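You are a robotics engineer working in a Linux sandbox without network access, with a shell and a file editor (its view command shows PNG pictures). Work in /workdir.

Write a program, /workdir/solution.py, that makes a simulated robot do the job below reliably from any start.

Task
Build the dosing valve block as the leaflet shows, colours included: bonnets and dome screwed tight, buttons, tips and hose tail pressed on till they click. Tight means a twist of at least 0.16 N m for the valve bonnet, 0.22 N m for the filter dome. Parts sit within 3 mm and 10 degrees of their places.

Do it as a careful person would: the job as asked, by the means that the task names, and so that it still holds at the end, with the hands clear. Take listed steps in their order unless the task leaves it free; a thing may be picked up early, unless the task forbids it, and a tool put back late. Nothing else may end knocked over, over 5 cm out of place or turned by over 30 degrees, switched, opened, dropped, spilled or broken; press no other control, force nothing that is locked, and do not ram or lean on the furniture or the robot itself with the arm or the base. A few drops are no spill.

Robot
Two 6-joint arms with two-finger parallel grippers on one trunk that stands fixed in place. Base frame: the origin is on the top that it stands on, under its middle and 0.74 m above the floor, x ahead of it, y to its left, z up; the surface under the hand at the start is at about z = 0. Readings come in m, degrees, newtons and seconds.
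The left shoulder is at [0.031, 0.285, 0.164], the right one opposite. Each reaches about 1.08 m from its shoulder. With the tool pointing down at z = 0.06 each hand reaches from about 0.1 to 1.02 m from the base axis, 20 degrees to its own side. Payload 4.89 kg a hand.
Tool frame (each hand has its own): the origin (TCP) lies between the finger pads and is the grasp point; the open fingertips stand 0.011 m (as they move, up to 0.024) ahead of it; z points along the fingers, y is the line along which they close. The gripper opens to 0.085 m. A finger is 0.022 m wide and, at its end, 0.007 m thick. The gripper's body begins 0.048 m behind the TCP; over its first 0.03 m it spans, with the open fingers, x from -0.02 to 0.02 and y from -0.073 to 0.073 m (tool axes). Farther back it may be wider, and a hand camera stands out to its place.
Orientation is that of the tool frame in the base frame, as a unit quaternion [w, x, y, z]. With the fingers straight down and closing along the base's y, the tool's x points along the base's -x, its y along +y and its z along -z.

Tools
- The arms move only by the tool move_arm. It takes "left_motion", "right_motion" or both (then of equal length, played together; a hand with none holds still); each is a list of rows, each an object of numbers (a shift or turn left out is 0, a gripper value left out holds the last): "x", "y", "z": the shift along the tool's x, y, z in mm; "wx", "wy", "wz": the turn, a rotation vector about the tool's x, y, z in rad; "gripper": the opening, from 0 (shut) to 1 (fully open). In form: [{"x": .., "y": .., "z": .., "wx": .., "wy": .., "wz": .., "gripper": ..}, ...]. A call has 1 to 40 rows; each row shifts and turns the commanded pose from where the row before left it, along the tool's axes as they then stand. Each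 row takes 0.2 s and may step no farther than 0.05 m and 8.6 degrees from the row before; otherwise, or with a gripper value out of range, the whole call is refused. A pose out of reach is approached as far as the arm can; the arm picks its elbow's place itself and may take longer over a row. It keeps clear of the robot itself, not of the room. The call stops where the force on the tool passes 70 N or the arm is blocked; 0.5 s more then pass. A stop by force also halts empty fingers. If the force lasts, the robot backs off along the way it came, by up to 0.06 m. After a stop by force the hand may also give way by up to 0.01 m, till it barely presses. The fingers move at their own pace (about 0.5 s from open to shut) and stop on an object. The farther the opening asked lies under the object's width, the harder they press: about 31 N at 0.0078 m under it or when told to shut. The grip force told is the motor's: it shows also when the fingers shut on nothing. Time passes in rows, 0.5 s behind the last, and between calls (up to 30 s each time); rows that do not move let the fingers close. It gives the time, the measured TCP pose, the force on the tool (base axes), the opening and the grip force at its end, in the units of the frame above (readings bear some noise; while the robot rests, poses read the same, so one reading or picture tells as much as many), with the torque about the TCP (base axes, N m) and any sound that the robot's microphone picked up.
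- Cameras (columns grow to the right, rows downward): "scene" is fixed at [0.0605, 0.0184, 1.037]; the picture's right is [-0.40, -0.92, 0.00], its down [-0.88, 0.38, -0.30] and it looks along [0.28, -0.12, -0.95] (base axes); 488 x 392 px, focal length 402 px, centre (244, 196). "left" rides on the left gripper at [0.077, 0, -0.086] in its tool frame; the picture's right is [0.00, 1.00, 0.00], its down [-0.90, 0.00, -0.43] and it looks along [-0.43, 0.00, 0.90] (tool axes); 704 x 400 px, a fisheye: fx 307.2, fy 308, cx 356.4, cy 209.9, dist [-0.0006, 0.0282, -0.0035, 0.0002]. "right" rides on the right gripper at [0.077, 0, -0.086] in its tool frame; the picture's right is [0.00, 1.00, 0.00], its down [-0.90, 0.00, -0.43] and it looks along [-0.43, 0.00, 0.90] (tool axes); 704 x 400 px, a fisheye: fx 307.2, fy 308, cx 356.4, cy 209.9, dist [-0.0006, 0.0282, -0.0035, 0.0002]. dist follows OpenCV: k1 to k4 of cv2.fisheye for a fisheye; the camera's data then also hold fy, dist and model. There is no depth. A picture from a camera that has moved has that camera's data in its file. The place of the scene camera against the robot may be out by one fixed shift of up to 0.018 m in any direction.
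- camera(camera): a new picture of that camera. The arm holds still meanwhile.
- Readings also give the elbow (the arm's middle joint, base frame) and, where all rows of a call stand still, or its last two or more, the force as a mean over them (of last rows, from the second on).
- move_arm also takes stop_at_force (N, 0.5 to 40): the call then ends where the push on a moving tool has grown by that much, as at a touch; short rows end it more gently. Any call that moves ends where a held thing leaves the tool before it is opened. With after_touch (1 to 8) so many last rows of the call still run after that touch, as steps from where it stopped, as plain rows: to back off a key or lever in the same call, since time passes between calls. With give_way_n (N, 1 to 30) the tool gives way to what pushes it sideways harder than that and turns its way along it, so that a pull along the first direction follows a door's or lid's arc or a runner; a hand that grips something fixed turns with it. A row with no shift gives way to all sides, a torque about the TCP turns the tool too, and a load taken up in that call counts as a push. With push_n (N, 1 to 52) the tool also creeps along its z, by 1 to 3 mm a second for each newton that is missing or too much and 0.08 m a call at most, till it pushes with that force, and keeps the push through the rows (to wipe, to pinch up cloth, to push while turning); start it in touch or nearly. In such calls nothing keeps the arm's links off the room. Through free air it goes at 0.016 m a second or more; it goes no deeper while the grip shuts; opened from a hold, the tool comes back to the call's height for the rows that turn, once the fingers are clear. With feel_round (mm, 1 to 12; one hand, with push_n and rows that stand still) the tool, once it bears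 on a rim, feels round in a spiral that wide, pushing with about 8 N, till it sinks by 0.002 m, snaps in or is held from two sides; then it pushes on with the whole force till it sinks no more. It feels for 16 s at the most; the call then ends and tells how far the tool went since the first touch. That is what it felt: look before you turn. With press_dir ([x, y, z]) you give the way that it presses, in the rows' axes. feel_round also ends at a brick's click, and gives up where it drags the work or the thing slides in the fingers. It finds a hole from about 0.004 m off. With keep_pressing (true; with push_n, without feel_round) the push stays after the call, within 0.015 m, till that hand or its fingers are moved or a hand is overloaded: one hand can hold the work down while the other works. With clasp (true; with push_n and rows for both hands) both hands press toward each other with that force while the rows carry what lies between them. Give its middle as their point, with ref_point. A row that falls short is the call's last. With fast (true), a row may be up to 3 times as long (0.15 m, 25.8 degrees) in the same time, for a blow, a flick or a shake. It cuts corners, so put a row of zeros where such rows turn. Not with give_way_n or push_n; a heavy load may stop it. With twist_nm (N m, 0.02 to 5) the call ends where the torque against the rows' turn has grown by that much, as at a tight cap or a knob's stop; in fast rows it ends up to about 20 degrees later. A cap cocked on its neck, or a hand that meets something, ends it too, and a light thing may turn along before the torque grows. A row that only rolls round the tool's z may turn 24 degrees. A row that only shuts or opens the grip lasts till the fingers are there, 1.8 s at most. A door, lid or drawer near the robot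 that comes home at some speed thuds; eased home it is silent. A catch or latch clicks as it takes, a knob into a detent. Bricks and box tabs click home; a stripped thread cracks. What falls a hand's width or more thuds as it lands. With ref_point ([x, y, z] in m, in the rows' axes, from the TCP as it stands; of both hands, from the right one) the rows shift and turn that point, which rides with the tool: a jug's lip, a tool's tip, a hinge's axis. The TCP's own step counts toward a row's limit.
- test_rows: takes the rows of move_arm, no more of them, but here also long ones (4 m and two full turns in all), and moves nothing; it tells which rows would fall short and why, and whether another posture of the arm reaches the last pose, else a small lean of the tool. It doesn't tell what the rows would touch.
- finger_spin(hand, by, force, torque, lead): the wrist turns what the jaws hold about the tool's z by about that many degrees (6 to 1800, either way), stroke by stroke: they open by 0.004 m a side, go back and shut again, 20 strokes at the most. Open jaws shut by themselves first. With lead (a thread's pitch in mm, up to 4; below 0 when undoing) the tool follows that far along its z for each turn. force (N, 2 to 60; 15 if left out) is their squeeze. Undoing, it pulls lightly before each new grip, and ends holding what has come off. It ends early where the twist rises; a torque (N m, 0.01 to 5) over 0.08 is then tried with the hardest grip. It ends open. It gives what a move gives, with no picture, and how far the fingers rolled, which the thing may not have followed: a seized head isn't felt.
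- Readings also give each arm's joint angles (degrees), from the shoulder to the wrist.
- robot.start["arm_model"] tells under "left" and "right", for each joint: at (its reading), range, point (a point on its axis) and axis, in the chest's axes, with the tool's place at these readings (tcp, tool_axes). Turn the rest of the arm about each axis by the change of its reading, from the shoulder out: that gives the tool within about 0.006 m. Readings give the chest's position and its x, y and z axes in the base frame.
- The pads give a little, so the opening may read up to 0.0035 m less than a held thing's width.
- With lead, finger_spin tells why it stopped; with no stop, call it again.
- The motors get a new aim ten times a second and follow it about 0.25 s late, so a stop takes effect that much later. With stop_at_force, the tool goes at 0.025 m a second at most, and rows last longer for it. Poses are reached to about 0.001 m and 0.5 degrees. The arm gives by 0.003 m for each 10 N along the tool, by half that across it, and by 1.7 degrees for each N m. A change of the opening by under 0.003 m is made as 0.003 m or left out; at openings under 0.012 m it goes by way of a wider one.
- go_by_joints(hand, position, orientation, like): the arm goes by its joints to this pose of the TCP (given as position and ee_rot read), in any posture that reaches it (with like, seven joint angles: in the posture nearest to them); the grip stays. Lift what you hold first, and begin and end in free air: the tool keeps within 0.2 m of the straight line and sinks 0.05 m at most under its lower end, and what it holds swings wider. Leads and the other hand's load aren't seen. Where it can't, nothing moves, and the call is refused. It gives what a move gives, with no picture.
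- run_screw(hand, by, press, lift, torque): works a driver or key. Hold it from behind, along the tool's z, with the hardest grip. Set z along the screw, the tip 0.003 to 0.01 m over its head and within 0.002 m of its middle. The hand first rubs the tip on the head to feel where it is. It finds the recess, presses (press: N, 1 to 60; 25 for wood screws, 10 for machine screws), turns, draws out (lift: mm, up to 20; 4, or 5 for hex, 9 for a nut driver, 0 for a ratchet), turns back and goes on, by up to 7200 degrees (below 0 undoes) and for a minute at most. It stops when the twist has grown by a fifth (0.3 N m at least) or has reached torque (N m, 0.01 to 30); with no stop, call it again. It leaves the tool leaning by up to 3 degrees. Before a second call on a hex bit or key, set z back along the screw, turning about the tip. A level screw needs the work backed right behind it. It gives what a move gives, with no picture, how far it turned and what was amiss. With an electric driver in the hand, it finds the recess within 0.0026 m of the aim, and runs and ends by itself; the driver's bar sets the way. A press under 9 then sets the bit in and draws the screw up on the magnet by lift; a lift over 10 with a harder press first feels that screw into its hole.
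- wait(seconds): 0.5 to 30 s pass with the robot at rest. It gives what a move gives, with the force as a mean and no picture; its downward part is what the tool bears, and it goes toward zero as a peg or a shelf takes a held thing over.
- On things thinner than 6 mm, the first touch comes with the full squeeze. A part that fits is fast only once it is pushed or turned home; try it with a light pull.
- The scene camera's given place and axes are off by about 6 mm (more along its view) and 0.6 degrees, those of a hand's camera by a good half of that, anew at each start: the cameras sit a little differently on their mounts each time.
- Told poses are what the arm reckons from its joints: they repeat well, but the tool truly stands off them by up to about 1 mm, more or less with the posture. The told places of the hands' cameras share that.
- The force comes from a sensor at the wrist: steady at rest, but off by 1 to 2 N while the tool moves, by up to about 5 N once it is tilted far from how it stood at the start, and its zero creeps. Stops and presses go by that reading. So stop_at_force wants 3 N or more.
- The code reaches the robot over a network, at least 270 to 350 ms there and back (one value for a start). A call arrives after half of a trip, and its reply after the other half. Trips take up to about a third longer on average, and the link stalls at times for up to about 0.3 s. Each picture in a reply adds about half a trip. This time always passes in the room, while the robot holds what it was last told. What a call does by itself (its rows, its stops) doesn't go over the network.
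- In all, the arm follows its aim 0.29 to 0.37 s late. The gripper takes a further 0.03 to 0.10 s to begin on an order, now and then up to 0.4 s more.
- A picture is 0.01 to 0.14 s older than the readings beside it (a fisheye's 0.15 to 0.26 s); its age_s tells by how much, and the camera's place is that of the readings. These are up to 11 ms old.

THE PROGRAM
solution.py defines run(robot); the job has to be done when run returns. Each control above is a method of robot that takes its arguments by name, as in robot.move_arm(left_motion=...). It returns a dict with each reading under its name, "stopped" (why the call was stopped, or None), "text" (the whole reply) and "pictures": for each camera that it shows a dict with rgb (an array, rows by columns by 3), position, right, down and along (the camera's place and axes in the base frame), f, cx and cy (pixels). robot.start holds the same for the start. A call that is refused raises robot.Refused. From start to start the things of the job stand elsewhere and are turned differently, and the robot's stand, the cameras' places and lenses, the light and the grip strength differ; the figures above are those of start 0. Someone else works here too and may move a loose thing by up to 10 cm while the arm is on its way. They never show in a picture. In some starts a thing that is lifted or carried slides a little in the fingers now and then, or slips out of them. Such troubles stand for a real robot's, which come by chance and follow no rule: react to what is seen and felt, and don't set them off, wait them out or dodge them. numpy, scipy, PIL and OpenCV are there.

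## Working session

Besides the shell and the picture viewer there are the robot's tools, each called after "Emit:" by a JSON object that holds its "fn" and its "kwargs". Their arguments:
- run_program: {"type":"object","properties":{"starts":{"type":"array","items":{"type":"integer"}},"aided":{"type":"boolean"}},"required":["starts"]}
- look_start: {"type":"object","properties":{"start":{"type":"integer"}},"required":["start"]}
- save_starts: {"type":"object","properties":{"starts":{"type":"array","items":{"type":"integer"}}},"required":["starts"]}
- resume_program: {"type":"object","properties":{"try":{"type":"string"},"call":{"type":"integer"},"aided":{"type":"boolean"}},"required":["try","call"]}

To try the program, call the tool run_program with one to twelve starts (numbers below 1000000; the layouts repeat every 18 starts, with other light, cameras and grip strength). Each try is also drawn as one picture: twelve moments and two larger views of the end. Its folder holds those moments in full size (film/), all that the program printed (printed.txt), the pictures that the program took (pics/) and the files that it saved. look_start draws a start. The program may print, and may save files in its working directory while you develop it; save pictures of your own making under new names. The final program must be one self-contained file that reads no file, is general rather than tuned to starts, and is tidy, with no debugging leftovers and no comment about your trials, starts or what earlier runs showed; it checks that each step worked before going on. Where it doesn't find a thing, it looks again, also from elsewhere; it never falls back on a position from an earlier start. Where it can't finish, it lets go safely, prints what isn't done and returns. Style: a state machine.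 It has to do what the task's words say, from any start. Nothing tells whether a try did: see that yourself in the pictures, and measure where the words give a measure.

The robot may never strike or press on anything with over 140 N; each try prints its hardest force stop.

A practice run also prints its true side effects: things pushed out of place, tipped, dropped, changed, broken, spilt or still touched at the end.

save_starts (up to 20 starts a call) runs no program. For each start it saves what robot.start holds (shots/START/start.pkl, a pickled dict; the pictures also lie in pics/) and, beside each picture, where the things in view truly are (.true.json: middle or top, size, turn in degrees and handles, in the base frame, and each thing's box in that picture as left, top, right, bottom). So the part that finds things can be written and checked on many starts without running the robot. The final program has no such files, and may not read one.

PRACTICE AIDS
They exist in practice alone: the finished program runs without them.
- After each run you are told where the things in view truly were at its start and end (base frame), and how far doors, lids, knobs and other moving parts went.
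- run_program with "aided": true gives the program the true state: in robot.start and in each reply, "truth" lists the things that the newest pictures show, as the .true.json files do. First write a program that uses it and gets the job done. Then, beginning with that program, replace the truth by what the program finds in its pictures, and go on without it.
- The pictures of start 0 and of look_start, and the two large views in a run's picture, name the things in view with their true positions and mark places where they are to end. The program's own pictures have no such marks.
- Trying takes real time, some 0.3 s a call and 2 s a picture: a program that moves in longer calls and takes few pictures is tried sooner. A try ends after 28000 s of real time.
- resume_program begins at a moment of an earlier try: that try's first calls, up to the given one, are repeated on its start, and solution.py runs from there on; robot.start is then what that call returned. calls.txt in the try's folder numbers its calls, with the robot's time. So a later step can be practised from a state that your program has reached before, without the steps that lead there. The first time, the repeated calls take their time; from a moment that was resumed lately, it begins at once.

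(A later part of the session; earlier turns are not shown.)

```bash
cd /workdir && ls && wc -l src/*.py && cat src/a_geometry.py src/b_robot.py
```

```text
__pycache__
dev.py
e5.py
e6.py
e7.py
exp.py
fit0.py
geo.py
lib.py
mont.py
pf.py
pics
pm.py
runs
shots
solution.py
src
start0
t1.py
t10.py
t2.py
t3.py
t4.py
t5.py
t6.py
t7.py
t8.py
t9.py
up.py
v
vis0.py
  148 src/a_geometry.py
  148 src/b_robot.py
  147 src/c_camera.py
  114 src/d_shapes.py
   50 src/e_parts.py
  199 src/f_block.py
  133 src/g_finding.py
  939 total
"""Builds the dosing valve block of the leaflet with a two-armed robot.

Lengths are in millimetres and angles in degrees unless a name says otherwise.
The hand cameras are calibrated on the block and on the fingers, every part is
found by matching its turned outline to the pictures, and a state machine
(class Job) picks, checks, fits and fastens the parts in the leaflet's order.
"""
from dataclasses import dataclass, field, replace

import cv2
import numpy as np
from scipy import ndimage

UP = np.array([0.0, 0.0, 1.0])


# ---------------------------------------------------------------- geometry

def unit(v):
    v = np.asarray(v, float)
    return v / (np.linalg.norm(v, axis=-1, keepdims=True) + 1e-12)


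def rotation(vector_deg):
    return cv2.Rodrigues(np.radians(np.asarray(vector_deg, float)))[0]


def rotation_vector(matrix):
    return np.degrees(cv2.Rodrigues(matrix)[0].ravel())


def about_z(angle):
    c, s = np.cos(np.radians(angle)), np.sin(np.radians(angle))
    return np.array([[c, -s, 0], [s, c, 0], [0, 0, 1]])


def about_y(angle):
    c, s = np.cos(np.radians(angle)), np.sin(np.radians(angle))
    return np.array([[c, 0, s], [0, 1, 0], [-s, 0, c]])


def level(heading):
    """The horizontal unit vector with this heading."""
    return about_z(heading)[:, 0]


def heading_of(v):
    return float(np.degrees(np.arctan2(v[1], v[0])))


def wrap(angle):
    return (angle + 180) % 360 - 180


def angle_between(a, b):
    return float(np.degrees(np.arccos(np.clip(unit(a) @ unit(b), -1, 1))))


def frame_along(axis):
    """A rotation whose z is the given axis."""
    z = unit(axis)
    x = np.eye(3)[np.argmin(np.abs(z))]
    x = unit(x - z * (x @ z))
    return np.column_stack([x, np.cross(z, x), z])


def from_quaternion(q):
    w, x, y, z = unit(q)
    skew = np.array([[0, -z, y], [z, 0, -x], [-y, x, 0]])
    return np.eye(3) + 2 * w * skew + 2 * skew @ skew


@dataclass(frozen=True)
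class Pose:
    """A tool pose whose closing axis is level.

    At heading 0 and tilt 0 the fingers point down and the camera looks ahead;
    a positive tilt raises the camera and leans the hand toward its heading.
    """
    p: np.ndarray
    heading: float = 0.0
    tilt: float = 0.0

    @property
    def R(self):
        return about_z(self.heading) @ np.diag([-1.0, 1.0, -1.0]) @ about_y(self.tilt)

    def shifted(self, shift):
        return replace(self, p=self.p + shift)

    def at_height(self, z):
        return replace(self, p=np.array([self.p[0], self.p[1], z]))

    def toward(self, other, share):
        return Pose(self.p + share * (other.p - self.p),
                    self.heading + share * (other.heading - self.heading),
                    self.tilt + share * (other.tilt - self.tilt))


@dataclass
class Box:
    centre: np.ndarray
    R: np.ndarray
    half: np.ndarray

    @property
    def reach(self):
        return float(np.linalg.norm(self.half))

    def distance(self, points):
        over = np.abs((points - self.centre) @ self.R) - self.half
        return np.linalg.norm(np.maximum(over, 0), axis=-1) + np.minimum(over.max(axis=-1), 0)


@dataclass
class Drum:
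    """A solid cylinder."""
    centre: np.ndarray
    axis: np.ndarray
    radius: float
    half: float

    @property
    def reach(self):
        return float(np.hypot(self.radius, self.half))

    def distance(self, points):
        d = points - self.centre
        along = d @ self.axis
        out = np.sqrt(np.maximum((d * d).sum(axis=-1) - along ** 2, 0)) - self.radius
        past = np.abs(along) - self.half
        return np.hypot(np.maximum(out, 0), np.maximum(past, 0)) + np.minimum(np.maximum(out, past), 0)


def post(xy, radius, top, bottom=0.0):
    return Drum(np.array([xy[0], xy[1], (top + bottom) / 2]), UP, radius, (top - bottom) / 2)


def rod(a, b, radius):
    return Drum((a + b) / 2, unit(b - a), radius, float(np.linalg.norm(b - a)) / 2)


def ray_hits_box(origin, rays, low, high):
    """Which of the segments origin .. origin + ray cross an axis-parallel box."""
    rays = np.where(np.abs(rays) < 1e-9, 1e-9, rays)
    a, b = (np.asarray(low) - origin) / rays, (np.asarray(high) - origin) / rays
    enter, leave = np.minimum(a, b).max(axis=-1), np.maximum(a, b).min(axis=-1)
    return (enter < np.minimum(leave, 1)) & (leave > 0)


# ---------------------------------------------------------------- the robot

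FULL_GAP = 85.0
SHOULDER = np.array([60.0, -420.0, 164.0])      # the right one; the left is its mirror image
UPPER_ARM, FOREARM, SIDESTEP, WRIST, HAND = 425.0, 392.0, 133.5, 100.0, 242.0
ROW_STEP, ROW_TURN = 45.0, 7.8


def fingertip(gap):
    """How far the fingertips stand ahead of the TCP at this opening."""
    return float(np.sqrt(57.0 ** 2 - (gap / 2 - 5.8) ** 2) - 32.9)


def arm_balls(side, pose):
    """Balls (x, y, z, radius) that cover an arm at a tool pose; None if it can't get there."""
    mirror = np.array([1.0, -side, 1.0])
    x, _, z = pose.R.T * mirror
    cuff = pose.p * mirror - HAND * z
    offset = cuff - SHOULDER
    span = np.hypot(offset[0], offset[1])
    if span < SIDESTEP + 35:
        return None
    pan = heading_of(offset) - np.degrees(np.arcsin(SIDESTEP / span))
    out, across = level(pan), level(pan + 90)
    link = unit(np.cross(z, across))
    knuckle = cuff - WRIST * link
    ahead, rise = (knuckle - SHOULDER) @ out, knuckle[2] - SHOULDER[2]
    bend = np.arccos(np.clip((ahead ** 2 + rise ** 2 - UPPER_ARM ** 2 - FOREARM ** 2)
                             / (2 * UPPER_ARM * FOREARM), -1, 1))
    lift = np.arctan2(rise, ahead) + np.arctan2(FOREARM * np.sin(bend), UPPER_ARM + FOREARM * np.cos(bend))
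    flex = 90 + np.degrees(bend - lift + np.arctan2(link[2], link @ out))
    roll = pan + side * pose.heading
    roll += wrap(np.degrees(np.arctan2(-x @ np.cross(z, link), -x @ link)) - roll)
    if not (18 < np.degrees(bend) < 156 and -55 < flex < 262 and abs(roll) < 168
            and abs(z @ across) < 0.94 and -75 < pan < 110):
        return None
    elbow = SHOULDER + UPPER_ARM * (np.cos(lift) * out + np.sin(lift) * UP)
    joint = knuckle - 127 * across
    limbs = [(cuff + 15 * link, knuckle - 15 * link, 50, 4), (knuckle, joint - 15 * across, 50, 4),
             (joint, elbow, 50, 8), (elbow + 138 * across, SHOULDER + 138 * across, 62, 9)]
    return np.vstack([np.column_stack([np.linspace(a, b, n) * mirror, np.full(n, r)])
                      for a, b, r, n in limbs])


def lattice(xs, ys, zs, radius):
    grid = np.stack(np.meshgrid(xs, ys, zs, [radius]), axis=-1)
    return grid.reshape(-1, 4).astype(float)


HAND_BODY = np.vstack([
    lattice([-12, 0, 12], [-18, 0, 18], [-57], 9),
    lattice([-10, 10], [-56, -36, -12, 12, 36, 56], [-68, -86], 13),
    lattice([0], [0], [-112, -135], 42),
    lattice([0], [0], [-160, -185, -210, -242], 45),
    lattice([-46], [-18, 0, 18], [-102, -120], 14),
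    lattice([52, 70], [0], [-102], 14),
    lattice([77, 90], [-7, 7], [-92, -106], 12)])


def finger_balls(gap):
    """Balls that cover both fingers, in the tool frame."""
    g, t = gap / 2, fingertip(gap)
    one = np.vstack([
        lattice([-9, -4.5, 0, 4.5, 9], [g + 2, g + 5.5], [t - 2], 2),
        lattice([-8, -3, 3, 8], [g + 3, g + 11], t - np.array([7, 12, 18, 24, 30]), 3.2),
        lattice([-8, 0, 8], [g + 8, g + 21], [t - 38, t - 47], 7),
        lattice([-8, 8], [0.6 * g + 36], [t - 62], 10)])
    return np.vstack([one, one * [1, -1, 1, 1]])


def carried(balls, pose):
    """Tool-frame balls in the base frame."""
    return np.column_stack([balls[:, :3] @ pose.R.T + pose.p, balls[:, 3]])


def eased(start, end, step=ROW_STEP):
    """Poses from start to end, close enough for one row each and slowing toward the end."""
    turn = np.hypot(end.heading - start.heading, end.tilt - start.tilt)
    rows = max(np.linalg.norm(end.p - start.p) / step, turn / ROW_TURN)
    if rows < 1e-4:
        return []
    n = int(np.ceil(rows))
    return [start.toward(end, k / n) for k in [*range(1, n), n - 0.4, n - 0.1, n]]


class Arm:
    """Moves one arm, and keeps track of the pose that its motors aim at."""

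    def __init__(self, robot, name):
        self.robot, self.name = robot, name
        self.side = 1 if name == "left" else -1
        self.read(robot.start)
        self.pose = Pose(self.p)
        self.adopt()
        self.camera = Camera(robot.start["pictures"][name], self.p, self.R)

    def read(self, reply):
        def value(key):
            return np.array(reply[f"{self.name}_{key}"], float)
        self.p, self.R = 1000 * value("position"), from_quaternion(value("ee_rot"))
        self.gap, self.force = 1000 * float(value("finger_gap")), value("force")
        self.stopped, self.text = reply.get("stopped"), reply.get("text", "")

    def adopt(self):
        """Takes the measured pose as the aim, after the robot has steered by itself."""
        self.aim_p, self.aim_R = self.p, self.R
        heading = heading_of(self.R[:, 1]) - 90
        lean = -self.R[:, 2]
        self.pose = Pose(self.p, self.pose.heading + wrap(heading - self.pose.heading),
                         float(np.degrees(np.arctan2(lean @ level(heading), lean[2]))))

    def rows_to(self, poses, gap):
        rows = []
        for pose in poses:
            shift = self.aim_R.T @ (pose.p - self.aim_p)
            turn = np.radians(rotation_vector(self.aim_R.T @ pose.R))
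            rows.append(dict(zip(("x", "y", "z", "wx", "wy", "wz"), map(float, [*shift, *turn]))))
            self.aim_p, self.aim_R, self.pose = pose.p, pose.R, pose
        if gap is not None:
            rows[0]["gripper"] = float(np.clip(gap / FULL_GAP, 0, 1))
        return rows

    def play(self, rows, **options):
        self.read(self.robot.move_arm(**{f"{self.name}_motion": rows}, **options))

    def move(self, *stops, gap=None, step=ROW_STEP, **options):
        """Goes through the given poses; tells whether it got to the last one."""
        poses = [pose for a, b in zip((self.pose, *stops), stops) for pose in eased(a, b, step)]
        poses = poses or [self.pose]
        for first in range(0, len(poses), 40):
            self.play(self.rows_to(poses[first:first + 40], gap), **options)
            miss, twist = self.p - self.aim_p, rotation_vector(self.aim_R.T @ self.R)
            if self.stopped or np.linalg.norm(miss) > 8 or np.linalg.norm(twist) > 4:
                self.adopt()
                return False
        if not options:
            self.aim_p = self.aim_p + miss * (0.9 if np.linalg.norm(miss) > 1.2 else 0.5)
            self.aim_R = self.aim_R @ rotation(twist * (0.9 if np.linalg.norm(twist) > 0.7 else 0.4))
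        return True

    def grip(self, gap):
        self.play([{"gripper": float(np.clip(gap / FULL_GAP, 0, 1))}, {}])

    def look(self):
        picture = self.robot.camera(camera=self.name)["pictures"][self.name]
        return View(self.camera, picture, self.p, self.gap)
```

```bash
cd /workdir && cat src/c_camera.py src/d_shapes.py src/e_parts.py
```

```text
# ---------------------------------------------------------------- pictures

OPPONENTS = np.float32([[1, -0.5, -0.5], [0, 0.866, -0.866], [1 / 3, 1 / 3, 1 / 3]])
# A paint's hue, the tolerance of that hue and the least colour strength.
HUES = {"red": (5, 11, 0.6), "orange": (31, 7, 0.65), "yellow": (53, 8, 0.6), "brass": (50, 9, 0.55),
        "green": (130, 16, 0.33), "teal": (178, 13, 0.33), "blue": (213, 13, 0.45),
        "purple": (279, 20, 0.33), "wood": (36, 16, 0.33)}
# A colourless paint's range of lightness, as a logarithm against the block's grey.
GREYS = {"white": (0.1, 9), "grey": (-0.6, 0.3), "steel": (-1.2, 9), "black": (-9, -0.5), "dark": (-9, -0.4)}


def camera_axes(picture):
    u, _, vt = np.linalg.svd(np.column_stack([picture[key] for key in ("right", "down", "along")]))
    return u @ vt


def ramp(value, zero, one):
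    return np.clip((value - zero) / (one - zero), 0, 1)


class Camera:
    """A hand camera: its place on the tool as told and as calibrated, and its colour cast."""

    def __init__(self, picture, tool_p, tool_R):
        self.told_R = tool_R.T @ camera_axes(picture)
        self.told_p = tool_R.T @ (1000 * np.array(picture["position"]) - tool_p)
        self.error = np.zeros(6)        # a shift and a turn in the tool frame
        self.offset = np.zeros(3)       # how far the arm truly stands off its told poses
        self.white = np.full(3, 4.8)    # the logarithm of what the block's grey reads


class View:
    """One picture of a hand camera, with the pose of the tool that it was taken from."""

    def __init__(self, camera, picture, tool_p, gap):
        self.camera, self.told_p, self.gap = camera, tool_p, gap
        self.tool_R = camera_axes(picture) @ camera.told_R.T
        self.focal = np.array([picture["f"], picture["fy"]])
        self.centre = np.array([picture["cx"], picture["cy"]])
        self.lens = picture["dist"]
        self.rgb = np.asarray(picture["rgb"], np.uint8)
        self.size = np.array(self.rgb.shape[1::-1])
        self.maps = {}
        self.update()

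    def update(self):
        """Takes over the camera's newest calibration."""
        camera = self.camera
        self.tool_p = self.told_p + camera.offset
        self.eye = self.tool_p + self.tool_R @ (camera.told_p + camera.error[:3])
        self.R = self.tool_R @ rotation(camera.error[3:]) @ camera.told_R

    def project(self, points):
        local = (points - self.eye) @ self.R
        out = np.hypot(local[..., 0], local[..., 1]) + 1e-9
        angle = np.arctan2(out, local[..., 2])
        square, k = angle * angle, self.lens
        bent = angle * (1 + square * (k[0] + square * (k[1] + square * (k[2] + square * k[3]))))
        return local[..., :2] * (bent / out)[..., None] * self.focal + self.centre

    def sees(self, points):
        """Which points are inside the picture and not behind the gripper."""
        pixels = self.project(points)
        seen = ((pixels > 5) & (pixels < self.size - 6)).all(axis=-1)
        seen &= np.linalg.norm(pixels - self.size / 2, axis=-1) < self.size[0] / 2 - 12
        eye, rays = (self.eye - self.tool_p) @ self.tool_R, (points - self.eye) @ self.tool_R
        g, t = self.gap / 2, fingertip(self.gap)
        for low, high in (([-11, g - 0.3, -60], [11, g + 14, t]),
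                          ([-14, g + 2, -90], [14, g + 28, t - 40]),
                          ([-19, 0, -120], [19, 0.5 * g + 52, -46])):
            for flip in ([1, 1, 1], [1, -1, 1]):
                seen &= ~ray_hits_box(eye * flip, rays * flip, low, high)
        return seen

    def map(self, name):
        """The picture's tones, its edges ("grain") or its likeness to a paint, kept as integers."""
        if name not in self.maps:
            if name == "tone":
                values = cv2.GaussianBlur(np.sqrt(self.rgb + np.float32(8)), (0, 0), 0.7)
            else:
                values = self.grain() if name == "grain" else self.likeness(name)
            self.maps[name] = (1000 * values).astype(np.int16)
        return self.maps[name]

    def read(self, name, pixels):
        flat = np.asarray(pixels, np.float32).reshape(len(pixels), -1, 2)
        values = cv2.remap(self.map(name), flat, None, cv2.INTER_LINEAR)
        return values.reshape(pixels.shape[:-1] + values.shape[2:]) / np.float32(1000)

    def grain(self):
        """The direction of the edges as a vector of the doubled angle, and how clear they are."""
        gx = cv2.Sobel(self.map("tone"), cv2.CV_32F, 1, 0, scale=1 / 8000)
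        gy = cv2.Sobel(self.map("tone"), cv2.CV_32F, 0, 1, scale=1 / 8000)
        xx, yy, xy = (gx * gx).sum(axis=2), (gy * gy).sum(axis=2), (gx * gy).sum(axis=2)
        return np.dstack([xx - yy, 2 * xy, xx + yy]) / (xx + yy + 0.17 ** 2)[..., None]

    def likeness(self, paint):
        logs = np.log(cv2.GaussianBlur(self.rgb, (3, 3), 0.6) + np.float32(8)) - np.float32(self.camera.white)
        warm, green, light = cv2.split(cv2.transform(logs, OPPONENTS))
        strength, hue = cv2.cartToPolar(warm, green, angleInDegrees=True)
        if paint in HUES:
            middle, width, least = HUES[paint]
            return ramp(np.abs(wrap(hue - middle)), 1.6 * width, width) * ramp(strength, 0.7 * least, least)
        darkest, lightest = GREYS[paint]
        like = ramp(light, darkest - 0.3, darkest) * ramp(light, lightest + 0.3, lightest)
        if paint == "steel":
            glitter = np.abs(light - cv2.GaussianBlur(light, (0, 0), 2.5))
            like *= ramp(cv2.GaussianBlur(glitter, (0, 0), 2), 0.04, 0.12)
        return like if paint == "dark" else like * ramp(strength, 0.32, 0.2)

    def support(self, points, tangents, shifts):
        """How well the picture's edges follow an outline (-1 to 1), for each shifted copy of it."""
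        dx, dy = unit(self.project(points + 0.1 * tangents) - self.project(points)).T
        grain = self.read("grain", self.project(points + shifts[:, None]))
        return (grain[..., 0] * (dy * dy - dx * dx) - grain[..., 1] * 2 * dx * dy).mean(axis=1)

    def find_edges(self, points, tangents, reach):
        """Looks across each piece of outline for an edge, up to reach pixels away.

        Gives how far off it lies, whether there is one, and how that distance
        changes as the point moves.
        """
        pixels = self.project(points)
        slopes = np.stack([self.project(points + 0.1 * e) - pixels for e in np.eye(3)], axis=1) / 0.1
        normals = unit(np.einsum("nk,nkc->nc", tangents, slopes))[:, ::-1] * [1, -1]
        steps = np.arange(-reach - 1, reach + 1.01, 0.5)
        tones = self.read("tone", pixels[:, None] + steps[:, None] * normals[:, None])
        contrast = np.linalg.norm(tones[:, 2:] - tones[:, :-2], axis=-1)
        before, here, after, steps = contrast[:, :-2], contrast[:, 1:-1], contrast[:, 2:], steps[2:-2]
        peaks = (here >= before) & (here > after) & (here > 0.12)
        best = np.argmax(peaks * np.sqrt(here) * np.exp(-0.8 * (steps / reach) ** 2), axis=1)
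        before, here, after, found = (a[np.arange(len(best)), best] for a in (before, here, after, peaks))
        offsets = steps[best] + 0.25 * np.clip((before - after) / (before - 2 * here + after - 1e-9), -1, 1)
        return offsets, found, np.einsum("nkc,nc->nk", slopes, normals)


def robust_step(slopes, offsets, scale, spread, strayed):
    """The change of parameters that best explains the offsets, given their prior spread."""
    step = np.zeros(len(spread))
    stiffness = np.diag(1 / np.asarray(spread, float) ** 2)
    for _ in range(5):
        weights = 1 / (1 + ((offsets - slopes @ step) / scale) ** 2)
        step = np.linalg.solve(slopes.T @ (slopes * weights[:, None]) + stiffness,
                               slopes.T @ (weights * offsets) - stiffness @ strayed)
    return step


# ---------------------------------------------------------------- turned shapes

class Shape:
    """A turned part. Its profile runs from the foot's middle round to the top's middle.

    Each row holds a radius, a height and the paint of the stretch that begins there:
    "" where its colour tells nothing, None where its edges tell nothing either.
    """

    def __init__(self, name, paint, profile):
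        self.name = name
        self.corners = np.array([row[:2] for row in profile], float)
        self.paints = [row[2] for row in profile[:-1]]
        self.radius, self.height = self.corners.max(axis=0)
        self.paint = paint
        self.solid = np.zeros((1000, 400), np.uint8)
        cv2.fillPoly(self.solid, [np.round(10 * self.corners + [0, 100]).astype(np.int32)], 1)
        self.solid = cv2.erode(self.solid, np.ones((5, 5), np.uint8))
        self.looks = {}

    def shows(self, points, eye):
        """Which points of the surface the part doesn't hide itself."""
        walk = points[:, None] + unit(eye - points)[:, None] * np.arange(0.8, 75, 0.8)[:, None]
        out = np.minimum(10 * np.hypot(walk[..., 0], walk[..., 1]), 399).astype(int)
        return ~self.solid[np.clip(10 * walk[..., 2] + 100, 0, 999).astype(int), out].any(axis=1)

    def look(self, eye_out, eye_up):
        """The outline (points, tangents) and the faces (points, paints) seen from the +x side."""
        slant = round(np.degrees(np.arctan2(eye_out, eye_up - self.height / 2)) / 4)
        far = round(6 * np.log(np.hypot(eye_out, eye_up - self.height / 2)))
        if (slant, far) not in self.looks:
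            eye = np.exp(far / 6) * about_y(4 * slant + 0.1)[:, 2] + self.height / 2 * UP
            self.looks[slant, far] = (*self.outline(eye), *self.faces(eye))
        return self.looks[slant, far]

    def outline(self, eye):
        stretches = np.diff(self.corners, axis=0)
        normals = unit(stretches[:, ::-1] * [1, -1])
        spacing = max(1.6, self.radius / 7)
        points, tangents = [], []
        for k, (r, z) in enumerate(self.corners[1:-1], start=1):
            if None in self.paints[k - 1:k + 1]:
                continue
            turn = np.linspace(0, 2 * np.pi, max(int(2 * np.pi * r / spacing), 8), endpoint=False)
            below, above = (n[0] * (eye[0] * np.cos(turn) - r) + n[1] * (eye[2] - z) > 0
                            for n in normals[k - 1:k + 1])
            crease = normals[k - 1] @ normals[k] < 0.5 or self.paints[k - 1] != self.paints[k]
            turn = turn[(below != above) | (below & crease)]
            points.append(round_axis(r, turn, z))
            tangents.append(round_axis(1, turn + np.pi / 2, 0))
        for corner, stretch, normal, paint in zip(self.corners, stretches, normals, self.paints):
            count = int(np.linalg.norm(stretch) / spacing)
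            if normal[0] < 0.05 or not count or paint is None:
                continue
            r, z = (corner + ((np.arange(count) + 0.5) / count)[:, None] * stretch).T
            cosine = (r - normal[1] / normal[0] * (eye[2] - z)) / eye[0]
            r, z, cosine = (a[abs(cosine) < 1] for a in (r, z, cosine))
            for turn in (np.arccos(cosine), -np.arccos(cosine)):
                points.append(round_axis(r, turn, z))
                tangents.append(unit(round_axis(stretch[0], turn, stretch[1])))
        points, tangents = np.vstack(points), np.vstack(tangents)
        shown = self.shows(points, eye)
        return points[shown], tangents[shown]

    def faces(self, eye):
        stretches = np.diff(self.corners, axis=0)
        areas = np.cumsum(np.linalg.norm(stretches, axis=1) * (self.corners[:-1, 0] + self.corners[1:, 0]))
        along = np.interp((np.arange(200) + 0.5) / 200, np.append(0, areas) / areas[-1], np.arange(len(self.corners)))
        k, turn = along.astype(int), 2.39996 * np.arange(200)
        r, z = (self.corners[k] + (along - k)[:, None] * stretches[k]).T
        points = round_axis(r, turn, z)
        facing = (unit(round_axis(stretches[k, 1], turn, -stretches[k, 0])) * unit(eye - points)).sum(axis=1)
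        paints = np.array([paint or "" for paint in self.paints])[k]
        shown = (facing > 0.3) & self.shows(points, eye) & (paints != "")
        return points[shown], paints[shown]


def round_axis(radius, turn, height):
    return np.stack(np.broadcast_arrays(radius * np.cos(turn), radius * np.sin(turn), height + 0.0), axis=-1)


@dataclass(eq=False)
class Thing:
    """A shape at a place: the middle of its length, and the way from its foot to its top."""
    shape: Shape
    centre: np.ndarray
    axis: np.ndarray
    score: float = 0.0

    def at(self, height):
        """The point on the axis at this height over the foot."""
        return self.centre + (height - self.shape.height / 2) * self.axis

    def seen_from(self, eye):
        foot = self.at(0)
        up = (eye - foot) @ self.axis
        out = eye - foot - up * self.axis + 1e-6
        axes = np.array([unit(out), np.cross(self.axis, unit(out)), self.axis])
        edges, tangents, faces, paints = self.shape.look(np.linalg.norm(out), up)
        return foot + edges @ axes, tangents @ axes, foot + faces @ axes, paints

    @property
    def lean(self):
        return angle_between(self.axis, UP)

    @property
    def solid(self):
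        return Drum(self.centre, self.axis, self.shape.radius, self.shape.height / 2)

    def overlaps(self, other):
        core = np.array([self.at(share * self.shape.height) for share in (0.25, 0.5, 0.75)])
        return other.solid.distance(core).min() < 0.3 * min(self.shape.radius, other.shape.radius)


def stem(paint):
    return Shape(f"{paint} stem", paint, [
        (0, 0, paint), (3, 0, paint), (4, 1.5, paint), (4, 17, paint), (7, 24, paint), (10, 24, paint),
        (10, 28, paint), (4, 28, paint), (4, 70.5, paint), (3, 72, paint), (0, 72, None)])


def button(paint):
    return Shape(f"{paint} button", paint, [
        (0, 8, None), (4.5, 8, ""), (4.5, 0, paint), (13, 0, paint), (13, 11, paint), (9, 14, paint),
        (0, 15, None)])


def nozzle(paint):
    return Shape(f"{paint} nozzle", paint, [
        (0, 0, paint), (5.8, 0, paint), (7, 2, paint), (7, 17, paint), (11, 17, paint), (11, 35, paint),
        (4, 35, "dark"), (4, 25, None), (0, 25, None)])


def tip(paint):
    return Shape(f"{paint} tip", paint, [
        (0, 0, paint), (2.5, 0, paint), (3.5, 1.5, paint), (3.5, 10, paint), (7, 10, paint), (7, 22, paint),
        (4, 22, paint), (3, 30, paint), (0, 30, None)])


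GASKET = Shape("gasket", "orange", [
    (16.25, 2.5, "orange"), (16.25, 0, "orange"), (21.5, 0, "orange"), (21.5, 5, "orange"),
    (16.25, 5, "orange"), (16.25, 2.5, None)])
SEAT = Shape("seat", "green", [
    (0, 6.5, None), (4.4, 6.5, ""), (4.4, 0, "green"), (10, 0, "green"), (11, 2, "green"), (11, 14, "green"),
    (4.4, 14, ""), (4.4, 7.5, None), (0, 7.5, None)])
FILTER = Shape("filter", "teal", [
    (0, 0, "teal"), (9.5, 0, "teal"), (9.5, 3, "grey"), (9.5, 36, "teal"), (10, 36, "teal"), (10, 42, "teal"),
    (0, 42, None)])
SPRING = Shape("spring", "steel", [(0, 0, "steel"), (7.3, 0, "steel"), (7.3, 20, "steel"), (0, 20, None)])
DOME = Shape("dome", "black", [
    (0, 0, ""), (21, 0, "black"), (21, 14, "black"), (19.4, 14, ""), (19.4, 56, ""), (0, 56, None)])
BONNET = Shape("bonnet", "white", [
    (0, 40, None), (16, 40, ""), (16, 0, "white"), (19.4, 0, "white"), (19.4, 52, "white"),
    (4.7, 52, "dark"), (4.7, 44, None), (0, 44, None)])
TAIL = Shape("hose tail", "brass", [
    (0, 0, "brass"), (4.5, 0, "brass"), (5.5, 2, "brass"), (5.5, 10, "brass"), (10.2, 10, "brass"),
    (10.2, 22, "brass"), (6, 22, "brass"), (6, 42, "brass"), (0, 42, None)])
STEMS = {paint: stem(paint) for paint in ("blue", "red")}
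BUTTONS = {paint: button(paint) for paint in ("blue", "red")}
NOZZLES = {paint: nozzle(paint) for paint in ("white", "black")}
TIPS = {paint: tip(paint) for paint in ("yellow", "purple")}
SHAPES = [GASKET, SEAT, FILTER, SPRING, DOME, BONNET, TAIL,
          *STEMS.values(), *BUTTONS.values(), *NOZZLES.values(), *TIPS.values()]
```

```bash
cd /workdir && cat src/f_block.py src/g_finding.py
```

```text
# ---------------------------------------------------------------- the block and its surroundings

BLOCK_HEIGHT, MAT_HEIGHT = 43.0, 9.0
PITCH = 90.0                    # between the bosses
FRONT = -52.0                   # the row of holes, from the bosses
LEFT, MIDDLE, RIGHT = PITCH, 0.0, -PITCH
LEAFLET_WIDTH, LEAFLET_DEPTH, LEAFLET_HEIGHT = 420.0, 184.0, 262.0


def boss(bore, height, ring=None):
    return Shape("boss", ring, [
        (0, -1, None), (28, -1, None), (28, 0, ring and ""), (26, 0, ring), (20.4, 0, ring and ""),
        (17, 0, None), (17, height, None), (bore + 1, height, ""), (bore, height, ""), (bore, height - 2, None),
        (0, height - 2, None)])


def hole(radius):
    return Shape("hole", None, [(0, -1, None), (radius + 2, -1, None), (radius + 2, 0, ""), (radius, 0, "dark"),
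                                (0, 0, None)])


LANDMARKS = [(boss(10.7, 18), 0, LEFT), (boss(11.4, 16, "blue"), 0, MIDDLE), (boss(11.4, 16, "red"), 0, RIGHT),
             (hole(6), FRONT, LEFT), (hole(7.5), FRONT, MIDDLE), (hole(7.5), FRONT, RIGHT)]


@dataclass(frozen=True)
class Block:
    """The block's frame: its origin lies on the top face under the middle boss, x points away."""
    origin: np.ndarray
    heading: float

    @property
    def R(self):
        return about_z(self.heading)

    def point(self, x, y, z=0.0):
        return np.stack(np.broadcast_arrays(x, y, z), axis=-1) @ self.R.T + self.origin

    def local(self, points):
        return (points - self.origin) @ self.R

    def box(self, low, high):
        low, high = np.array(low, float), np.array(high, float)
        return Box(self.point(*(low + high) / 2), self.R, (high - low) / 2)

    def landmarks(self):
        return [Thing(shape, self.point(x, y, shape.height / 2), UP) for shape, x, y in LANDMARKS]


class Plan:
    """A grid of points on the table, and what the pictures show there."""

    STEP = 3.0

    def __init__(self, views, height_at, seen=None):
        xs, ys = np.arange(30, 760, self.STEP), np.arange(-600, 600, self.STEP)
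        self.points = np.stack([*np.meshgrid(xs, ys, indexing="ij"), np.zeros((len(xs), len(ys)))], axis=-1)
        self.points[..., 2] = height_at(self.points)
        self.sights = []
        for view in views:
            sparse = self.points[::3, ::3]
            weight = view.sees(sparse) * (300 / np.linalg.norm(sparse - view.eye, axis=-1)) ** 4
            if seen:
                weight *= seen(view, sparse)
            weight = cv2.erode(np.float32(weight).repeat(3, 0).repeat(3, 1), np.ones((3, 3)))
            self.sights.append((view, np.float32(view.project(self.points)), weight[:len(xs), :len(ys)]))
        self.total = sum(weight for _, _, weight in self.sights) + 0.02

    def mean(self, value):
        return sum(value(view, pixels) * weight for view, pixels, weight in self.sights) / self.total

    def paint(self, paint):
        return self.mean(lambda view, pixels: view.read(paint, pixels))

    def clutter(self, radius):
        """How much the edges round each point run in all directions, unlike those of a straight border."""
        def measure(view, pixels):
            a, b, clear = cv2.split(cv2.GaussianBlur(view.read("grain", pixels), (0, 0), radius / self.STEP))
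            return clear - np.hypot(a, b)
        return self.mean(measure)

    def peaks(self, values, least, apart, most):
        values, found = values.copy(), []
        while len(found) < most and values.max() > least:
            i, j = np.unravel_index(values.argmax(), values.shape)
            found.append(self.points[i, j])
            cv2.circle(values, (int(j), int(i)), int(apart / self.STEP), 0, -1)
        return found


def find_block(views):
    """Finds the blue and the red ring a pitch apart; None if they don't show."""
    plan = Plan(views, lambda points: BLOCK_HEIGHT)
    radius = plan.STEP * np.hypot(*np.mgrid[-12:13, -12:13])
    ring, beside = abs(radius - 23) < 4, (radius < 15) | (abs(radius - 33) < 3)
    kernel = ring / ring.sum() - beside / beside.sum()
    blues, reds = (plan.peaks(cv2.filter2D(plan.paint(paint), -1, kernel), 0.15, 30, 4) for paint in ("blue", "red"))
    for blue in blues:
        for red in reds:
            if abs(np.linalg.norm(blue - red) - PITCH) < 9:
                return Block(blue, heading_of(blue - red) - 90)
    return None


def calibrate(camera, views, block):
    """Fits the camera's mounting and the block's pose to the pictures; None if they don't agree."""
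    camera.error, camera.offset = np.zeros(6), np.zeros(3)
    spread, strayed = np.array([5, 5, 5, 1, 1, 1, 10, 10, 10, 4]), np.zeros(10)
    for reach in (12, 10, 8, 6, 4, 3, 2, 2):
        slopes, offsets, count = [], [], 0
        for view in views:
            view.update()
            outlines = [mark.seen_from(view.eye) for mark in block.landmarks()]
            points, tangents = (np.vstack([outline[k] for outline in outlines]) for k in (0, 1))
            seen = view.sees(points)
            if not seen.any():
                continue
            points = points[seen]
            offset, found, slope = view.find_edges(points, tangents[seen], reach)
            slopes.append(np.hstack([-slope @ view.tool_R, -np.radians(np.cross(points - view.eye, slope)) @ view.tool_R,
                                     slope, np.radians(np.cross(points - block.origin, slope))[:, 2:]])[found])
            offsets.append(offset[found])
            count += len(points)
        if count < 300:
            return None
        offsets = np.concatenate(offsets)
        step = robust_step(np.vstack(slopes), offsets, max(0.5, reach / 4), spread, strayed)
        strayed += step
        camera.error = strayed[:6].copy()
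        block = Block(block.origin + step[6:9], block.heading + step[9])
    return block if (np.abs(offsets) < 0.8).sum() > 0.7 * count else None


def balance_white(camera, views, block):
    x, y = np.meshgrid(np.arange(-60.0, 21, 8), [-55.0, -45, -35, 35, 45, 55])
    points = block.point(x.ravel(), y.ravel())
    tones = np.vstack([view.read("tone", view.project(points))[view.sees(points)] for view in views])
    camera.white = 2 * np.log(np.median(tones, axis=0))


def find_leaflet(views, block):
    """The frame in the middle of the leaflet's foot, found by its two slanting sides."""
    slope, shifts = np.array([LEAFLET_DEPTH, 0, LEAFLET_HEIGHT]), np.arange(-90, 90.1, 1.5)
    sides = np.vstack([np.outer(np.linspace(0.03, 0.55, 20), slope) + [0, y, 0]
                       for y in (-LEAFLET_WIDTH / 2, LEAFLET_WIDTH / 2)])
    best, found = -np.inf, None
    for back in np.arange(86, 117, 5.0):
        for turn in np.arange(-4.5, 4.6, 1.5):
            foot = Block(block.point(back, 0, -BLOCK_HEIGHT), block.heading + turn)
            points, moves = foot.point(*sides.T), np.outer(shifts, foot.R[:, 1])
            total = np.zeros(len(shifts))
            for view in views:
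                shown = view.sees(points)
                if shown.any():
                    total += shown.sum() * view.support(points[shown], foot.R @ unit(slope), moves)
            if total.max() > best:
                best, found = total.max(), Block(foot.origin + moves[total.argmax()], foot.heading)
    return found


class Bench:
    """What stays put: the table, the block on its mat and the leaflet."""

    def __init__(self, block, leaflet):
        self.block, self.leaflet = block, leaflet
        self.table = block.origin[2] - BLOCK_HEIGHT
        self.steps = [block.box([-230, -390, -60], [80, 390, MAT_HEIGHT - BLOCK_HEIGHT]),
                      block.box([-82, -148, -60], [42, 148, -30]),
                      block.box([-70, -125, -60], [30, 125, 0])]
        lean = np.degrees(np.arctan2(LEAFLET_DEPTH, LEAFLET_HEIGHT))
        length = np.hypot(LEAFLET_DEPTH, LEAFLET_HEIGHT)
        panel_R = leaflet.R @ about_y(lean)
        self.panel = Box(leaflet.origin + panel_R @ [30, 0, length / 2], panel_R,
                         np.array([33, LEAFLET_WIDTH / 2 + 2, length / 2 + 4]))
        self.solids = [Box(np.array([0, 0, self.table - 100]), np.eye(3), np.array([3000, 3000, 100])),
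                       *self.steps, self.panel,
                       leaflet.box([0, -LEAFLET_WIDTH / 2, 0], [LEAFLET_DEPTH, LEAFLET_WIDTH / 2, 4]),
                       *(post(block.point(0, y), 16, block.origin[2] + height)
                         for y, height in ((LEFT, 18), (MIDDLE, 16), (RIGHT, 16))),
                       *(post(SHOULDER * [1, side, 1], 80, 240) for side in (1, -1)),
                       post([-20, 0], 70, 900)]

    def ground(self, points):
        """The height of what lies under the points."""
        height = np.full(points.shape[:-1], self.table)
        for step in self.steps:
            inside = (np.abs((points - step.centre) @ step.R) < step.half)[..., :2].all(axis=-1)
            height = np.where(inside, step.centre[2] + step.half[2], height)
        return height

    def in_sight(self, view, points):
        """Which points neither the block nor the leaflet hides from this view."""
        hidden = False
        for box in (self.steps[-1], self.panel):
            hidden = hidden | ray_hits_box((view.eye - box.centre) @ box.R, (points - view.eye) @ box.R,
                                           1 - box.half, box.half - 1)
        return ~hidden


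# ---------------------------------------------------------------- finding the parts

def rate(thing, views, shifts, shown):
    """How well the pictures bear out a thing's outline and paints, for each shifted copy of it."""
    total, weights = 0.0, 1e-6
    for view in views:
        edges, tangents, faces, paints = thing.seen_from(view.eye)
        seen = shown(view, np.vstack([edges, faces]))
        on_edge, on_face = seen[:len(edges)], seen[len(edges):]
        if on_edge.sum() < 8 or not on_face.any():
            continue
        thin = max(1, on_edge.sum() // 45) if len(shifts) > 1 else 1
        outline = view.support(edges[on_edge][::thin], tangents[on_edge][::thin], shifts)
        pixels, paints = view.project(faces[on_face][::thin] + shifts[:, None]), paints[on_face][::thin]
        colour = sum(view.read(paint, pixels[:, paints == paint]).sum(axis=1) for paint in set(paints)) / len(paints)
        total, weights = total + on_edge.mean() * outline * colour, weights + on_edge.mean()
    return total / weights + np.zeros(len(shifts))


def refine(thing, views, shown, spread, reaches=(4, 3, 2, 2), axes=np.eye(3)):
    """Moves a thing onto the pictures' edges; spread says how far it may shift along and turn about the axes."""
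    thing, strayed = replace(thing), np.zeros(6)
    for reach in reaches:
        slopes, offsets = [np.zeros((0, 6))], [np.zeros(0)]
        for view in views:
            edges, tangents, _, _ = thing.seen_from(view.eye)
            seen = shown(view, edges)
            if seen.any():
                offset, found, slope = view.find_edges(edges[seen], tangents[seen], reach)
                turning = np.radians(np.cross(edges[seen] - thing.centre, slope))
                slopes.append(np.hstack([slope @ axes, turning @ axes])[found])
                offsets.append(offset[found])
        step = robust_step(np.vstack(slopes), np.concatenate(offsets), max(0.5, reach / 4), spread, strayed)
        strayed += step
        thing.centre, thing.axis = thing.centre + axes @ step[:3], rotation(axes @ step[3:]) @ thing.axis
    thing.score = float(rate(thing, views, np.zeros((1, 3)), shown)[0])
    return thing


def resting(shape, point, axis):
    """The shape with this axis, lying or standing on the given point."""
    r, z = shape.corners.T
    drop = (r * np.hypot(axis[0], axis[1]) - (z - shape.height / 2) * axis[2]).max()
    return Thing(shape, point + drop * UP, axis)


def lying_axes(shape):
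    """The ways in which a shape can lie: level, or with one end of it on the ground."""
    return [about_z(heading) @ about_y(lean)[:, 2] for lean in LYING.get(shape.name.split()[-1], (90,))
            for heading in range(0, 360, 15)]


LYING = {"stem": (98, 70), "nozzle": (90, 78), "tail": (90, 104), "gasket": ()}
RAISED = {"gasket": (0, 7), "tail": (0, 2), "tip": (0, 2)}       # by their stands


class Finder:
    """Finds parts in a set of pictures."""

    def __init__(self, bench, views):
        self.bench, self.views = bench, views

    def shown(self, view, points):
        return view.sees(points) & self.bench.in_sight(view, points)

    def nearest(self, point, count=3):
        around = point + np.vstack([12 * np.eye(3), -12 * np.eye(3)[:2]])
        views = [view for view in self.views if self.shown(view, around).mean() > 0.7]
        return sorted(views, key=lambda view: np.linalg.norm(view.eye - point))[:count]

    def search(self, shape, point, axes, radius):
        """The best match of a shape near a point, resting with one of the given axes."""
        views = self.nearest(point)
        if not views:
            return None
        step = np.linalg.norm(views[0].eye - point) / 125
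        shifts = lattice(*[np.arange(-radius, radius + 0.1, step)] * 2, [0], 0)[:, :3]
        shifts = shifts[np.linalg.norm(shifts, axis=1) <= radius]
        guesses = []
        for ground in set(self.bench.ground(point + shifts).round(1)):
            for axis in axes:
                for raised in RAISED.get(shape.name.split()[-1], (0,)) if axis[2] > 0.9 else (0,):
                    thing = resting(shape, np.array([point[0], point[1], ground + raised]), axis)
                    scores = rate(thing, views, shifts, self.shown)
                    guesses.append(Thing(shape, thing.centre + shifts[scores.argmax()], axis, scores.max()))
        guesses = sorted(guesses, key=lambda thing: -thing.score)[:3]
        return max((self.settle(thing, views) for thing in guesses if thing.score > 0.15),
                   key=lambda thing: thing.score, default=None)

    def settle(self, thing, views):
        """Refines a guess; a thing stands straight unless leaning fits it clearly better."""
        free = refine(thing, views, self.shown, [4, 4, 1.5, 6, 6, 6])
        if abs(thing.axis[2]) < 0.98:
            return free
        straight = refine(replace(thing, axis=np.sign(thing.axis[2]) * UP), views, self.shown, [4, 4, 0.4, 0.01, 0.01, 0.01])
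        return free if free.score > straight.score + 0.06 else straight

    def survey(self, wanted, known):
        """Finds as many of each shape as wanted, keeping off the things already known."""
        plan = Plan(self.views, lambda points: self.bench.ground(points) + 11, self.bench.in_sight)
        taken, found = list(known), []
        for shape in sorted(wanted, key=lambda shape: shape.paint in GREYS):
            spread = shape.radius / 2 / plan.STEP
            likely = cv2.GaussianBlur(plan.paint(shape.paint), (0, 0), spread)
            if shape.paint in GREYS:
                likely = likely * plan.clutter(0.6 * shape.radius) * 3
            spots = plan.peaks(likely, 0.06, 1.2 * shape.radius + 6, 30)
            spots = [spot for spot in spots if all(thing.solid.distance(spot) > -3 for thing in taken)]
            matches = []
            for axes in ([UP], lying_axes(shape) + [-UP]):
                for spot in spots:
                    if sum(thing.score > SURE for thing in matches) >= wanted[shape]:
                        break
                    match = self.search(shape, spot, axes, max(14, 0.4 * shape.height))
                    if match and not any(match.overlaps(thing) for thing in taken):
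                        matches = best_apart(matches + [match])
            matches = [thing for thing in matches if thing.score > DOUBTFUL][:wanted[shape]]
            taken += matches
            found += matches
        return found


SURE, DOUBTFUL = 0.55, 0.2


def best_apart(things):
    kept = []
    for thing in sorted(things, key=lambda thing: -thing.score):
        if not any(thing.overlaps(other) for other in kept):
            kept.append(thing)
    return kept
```

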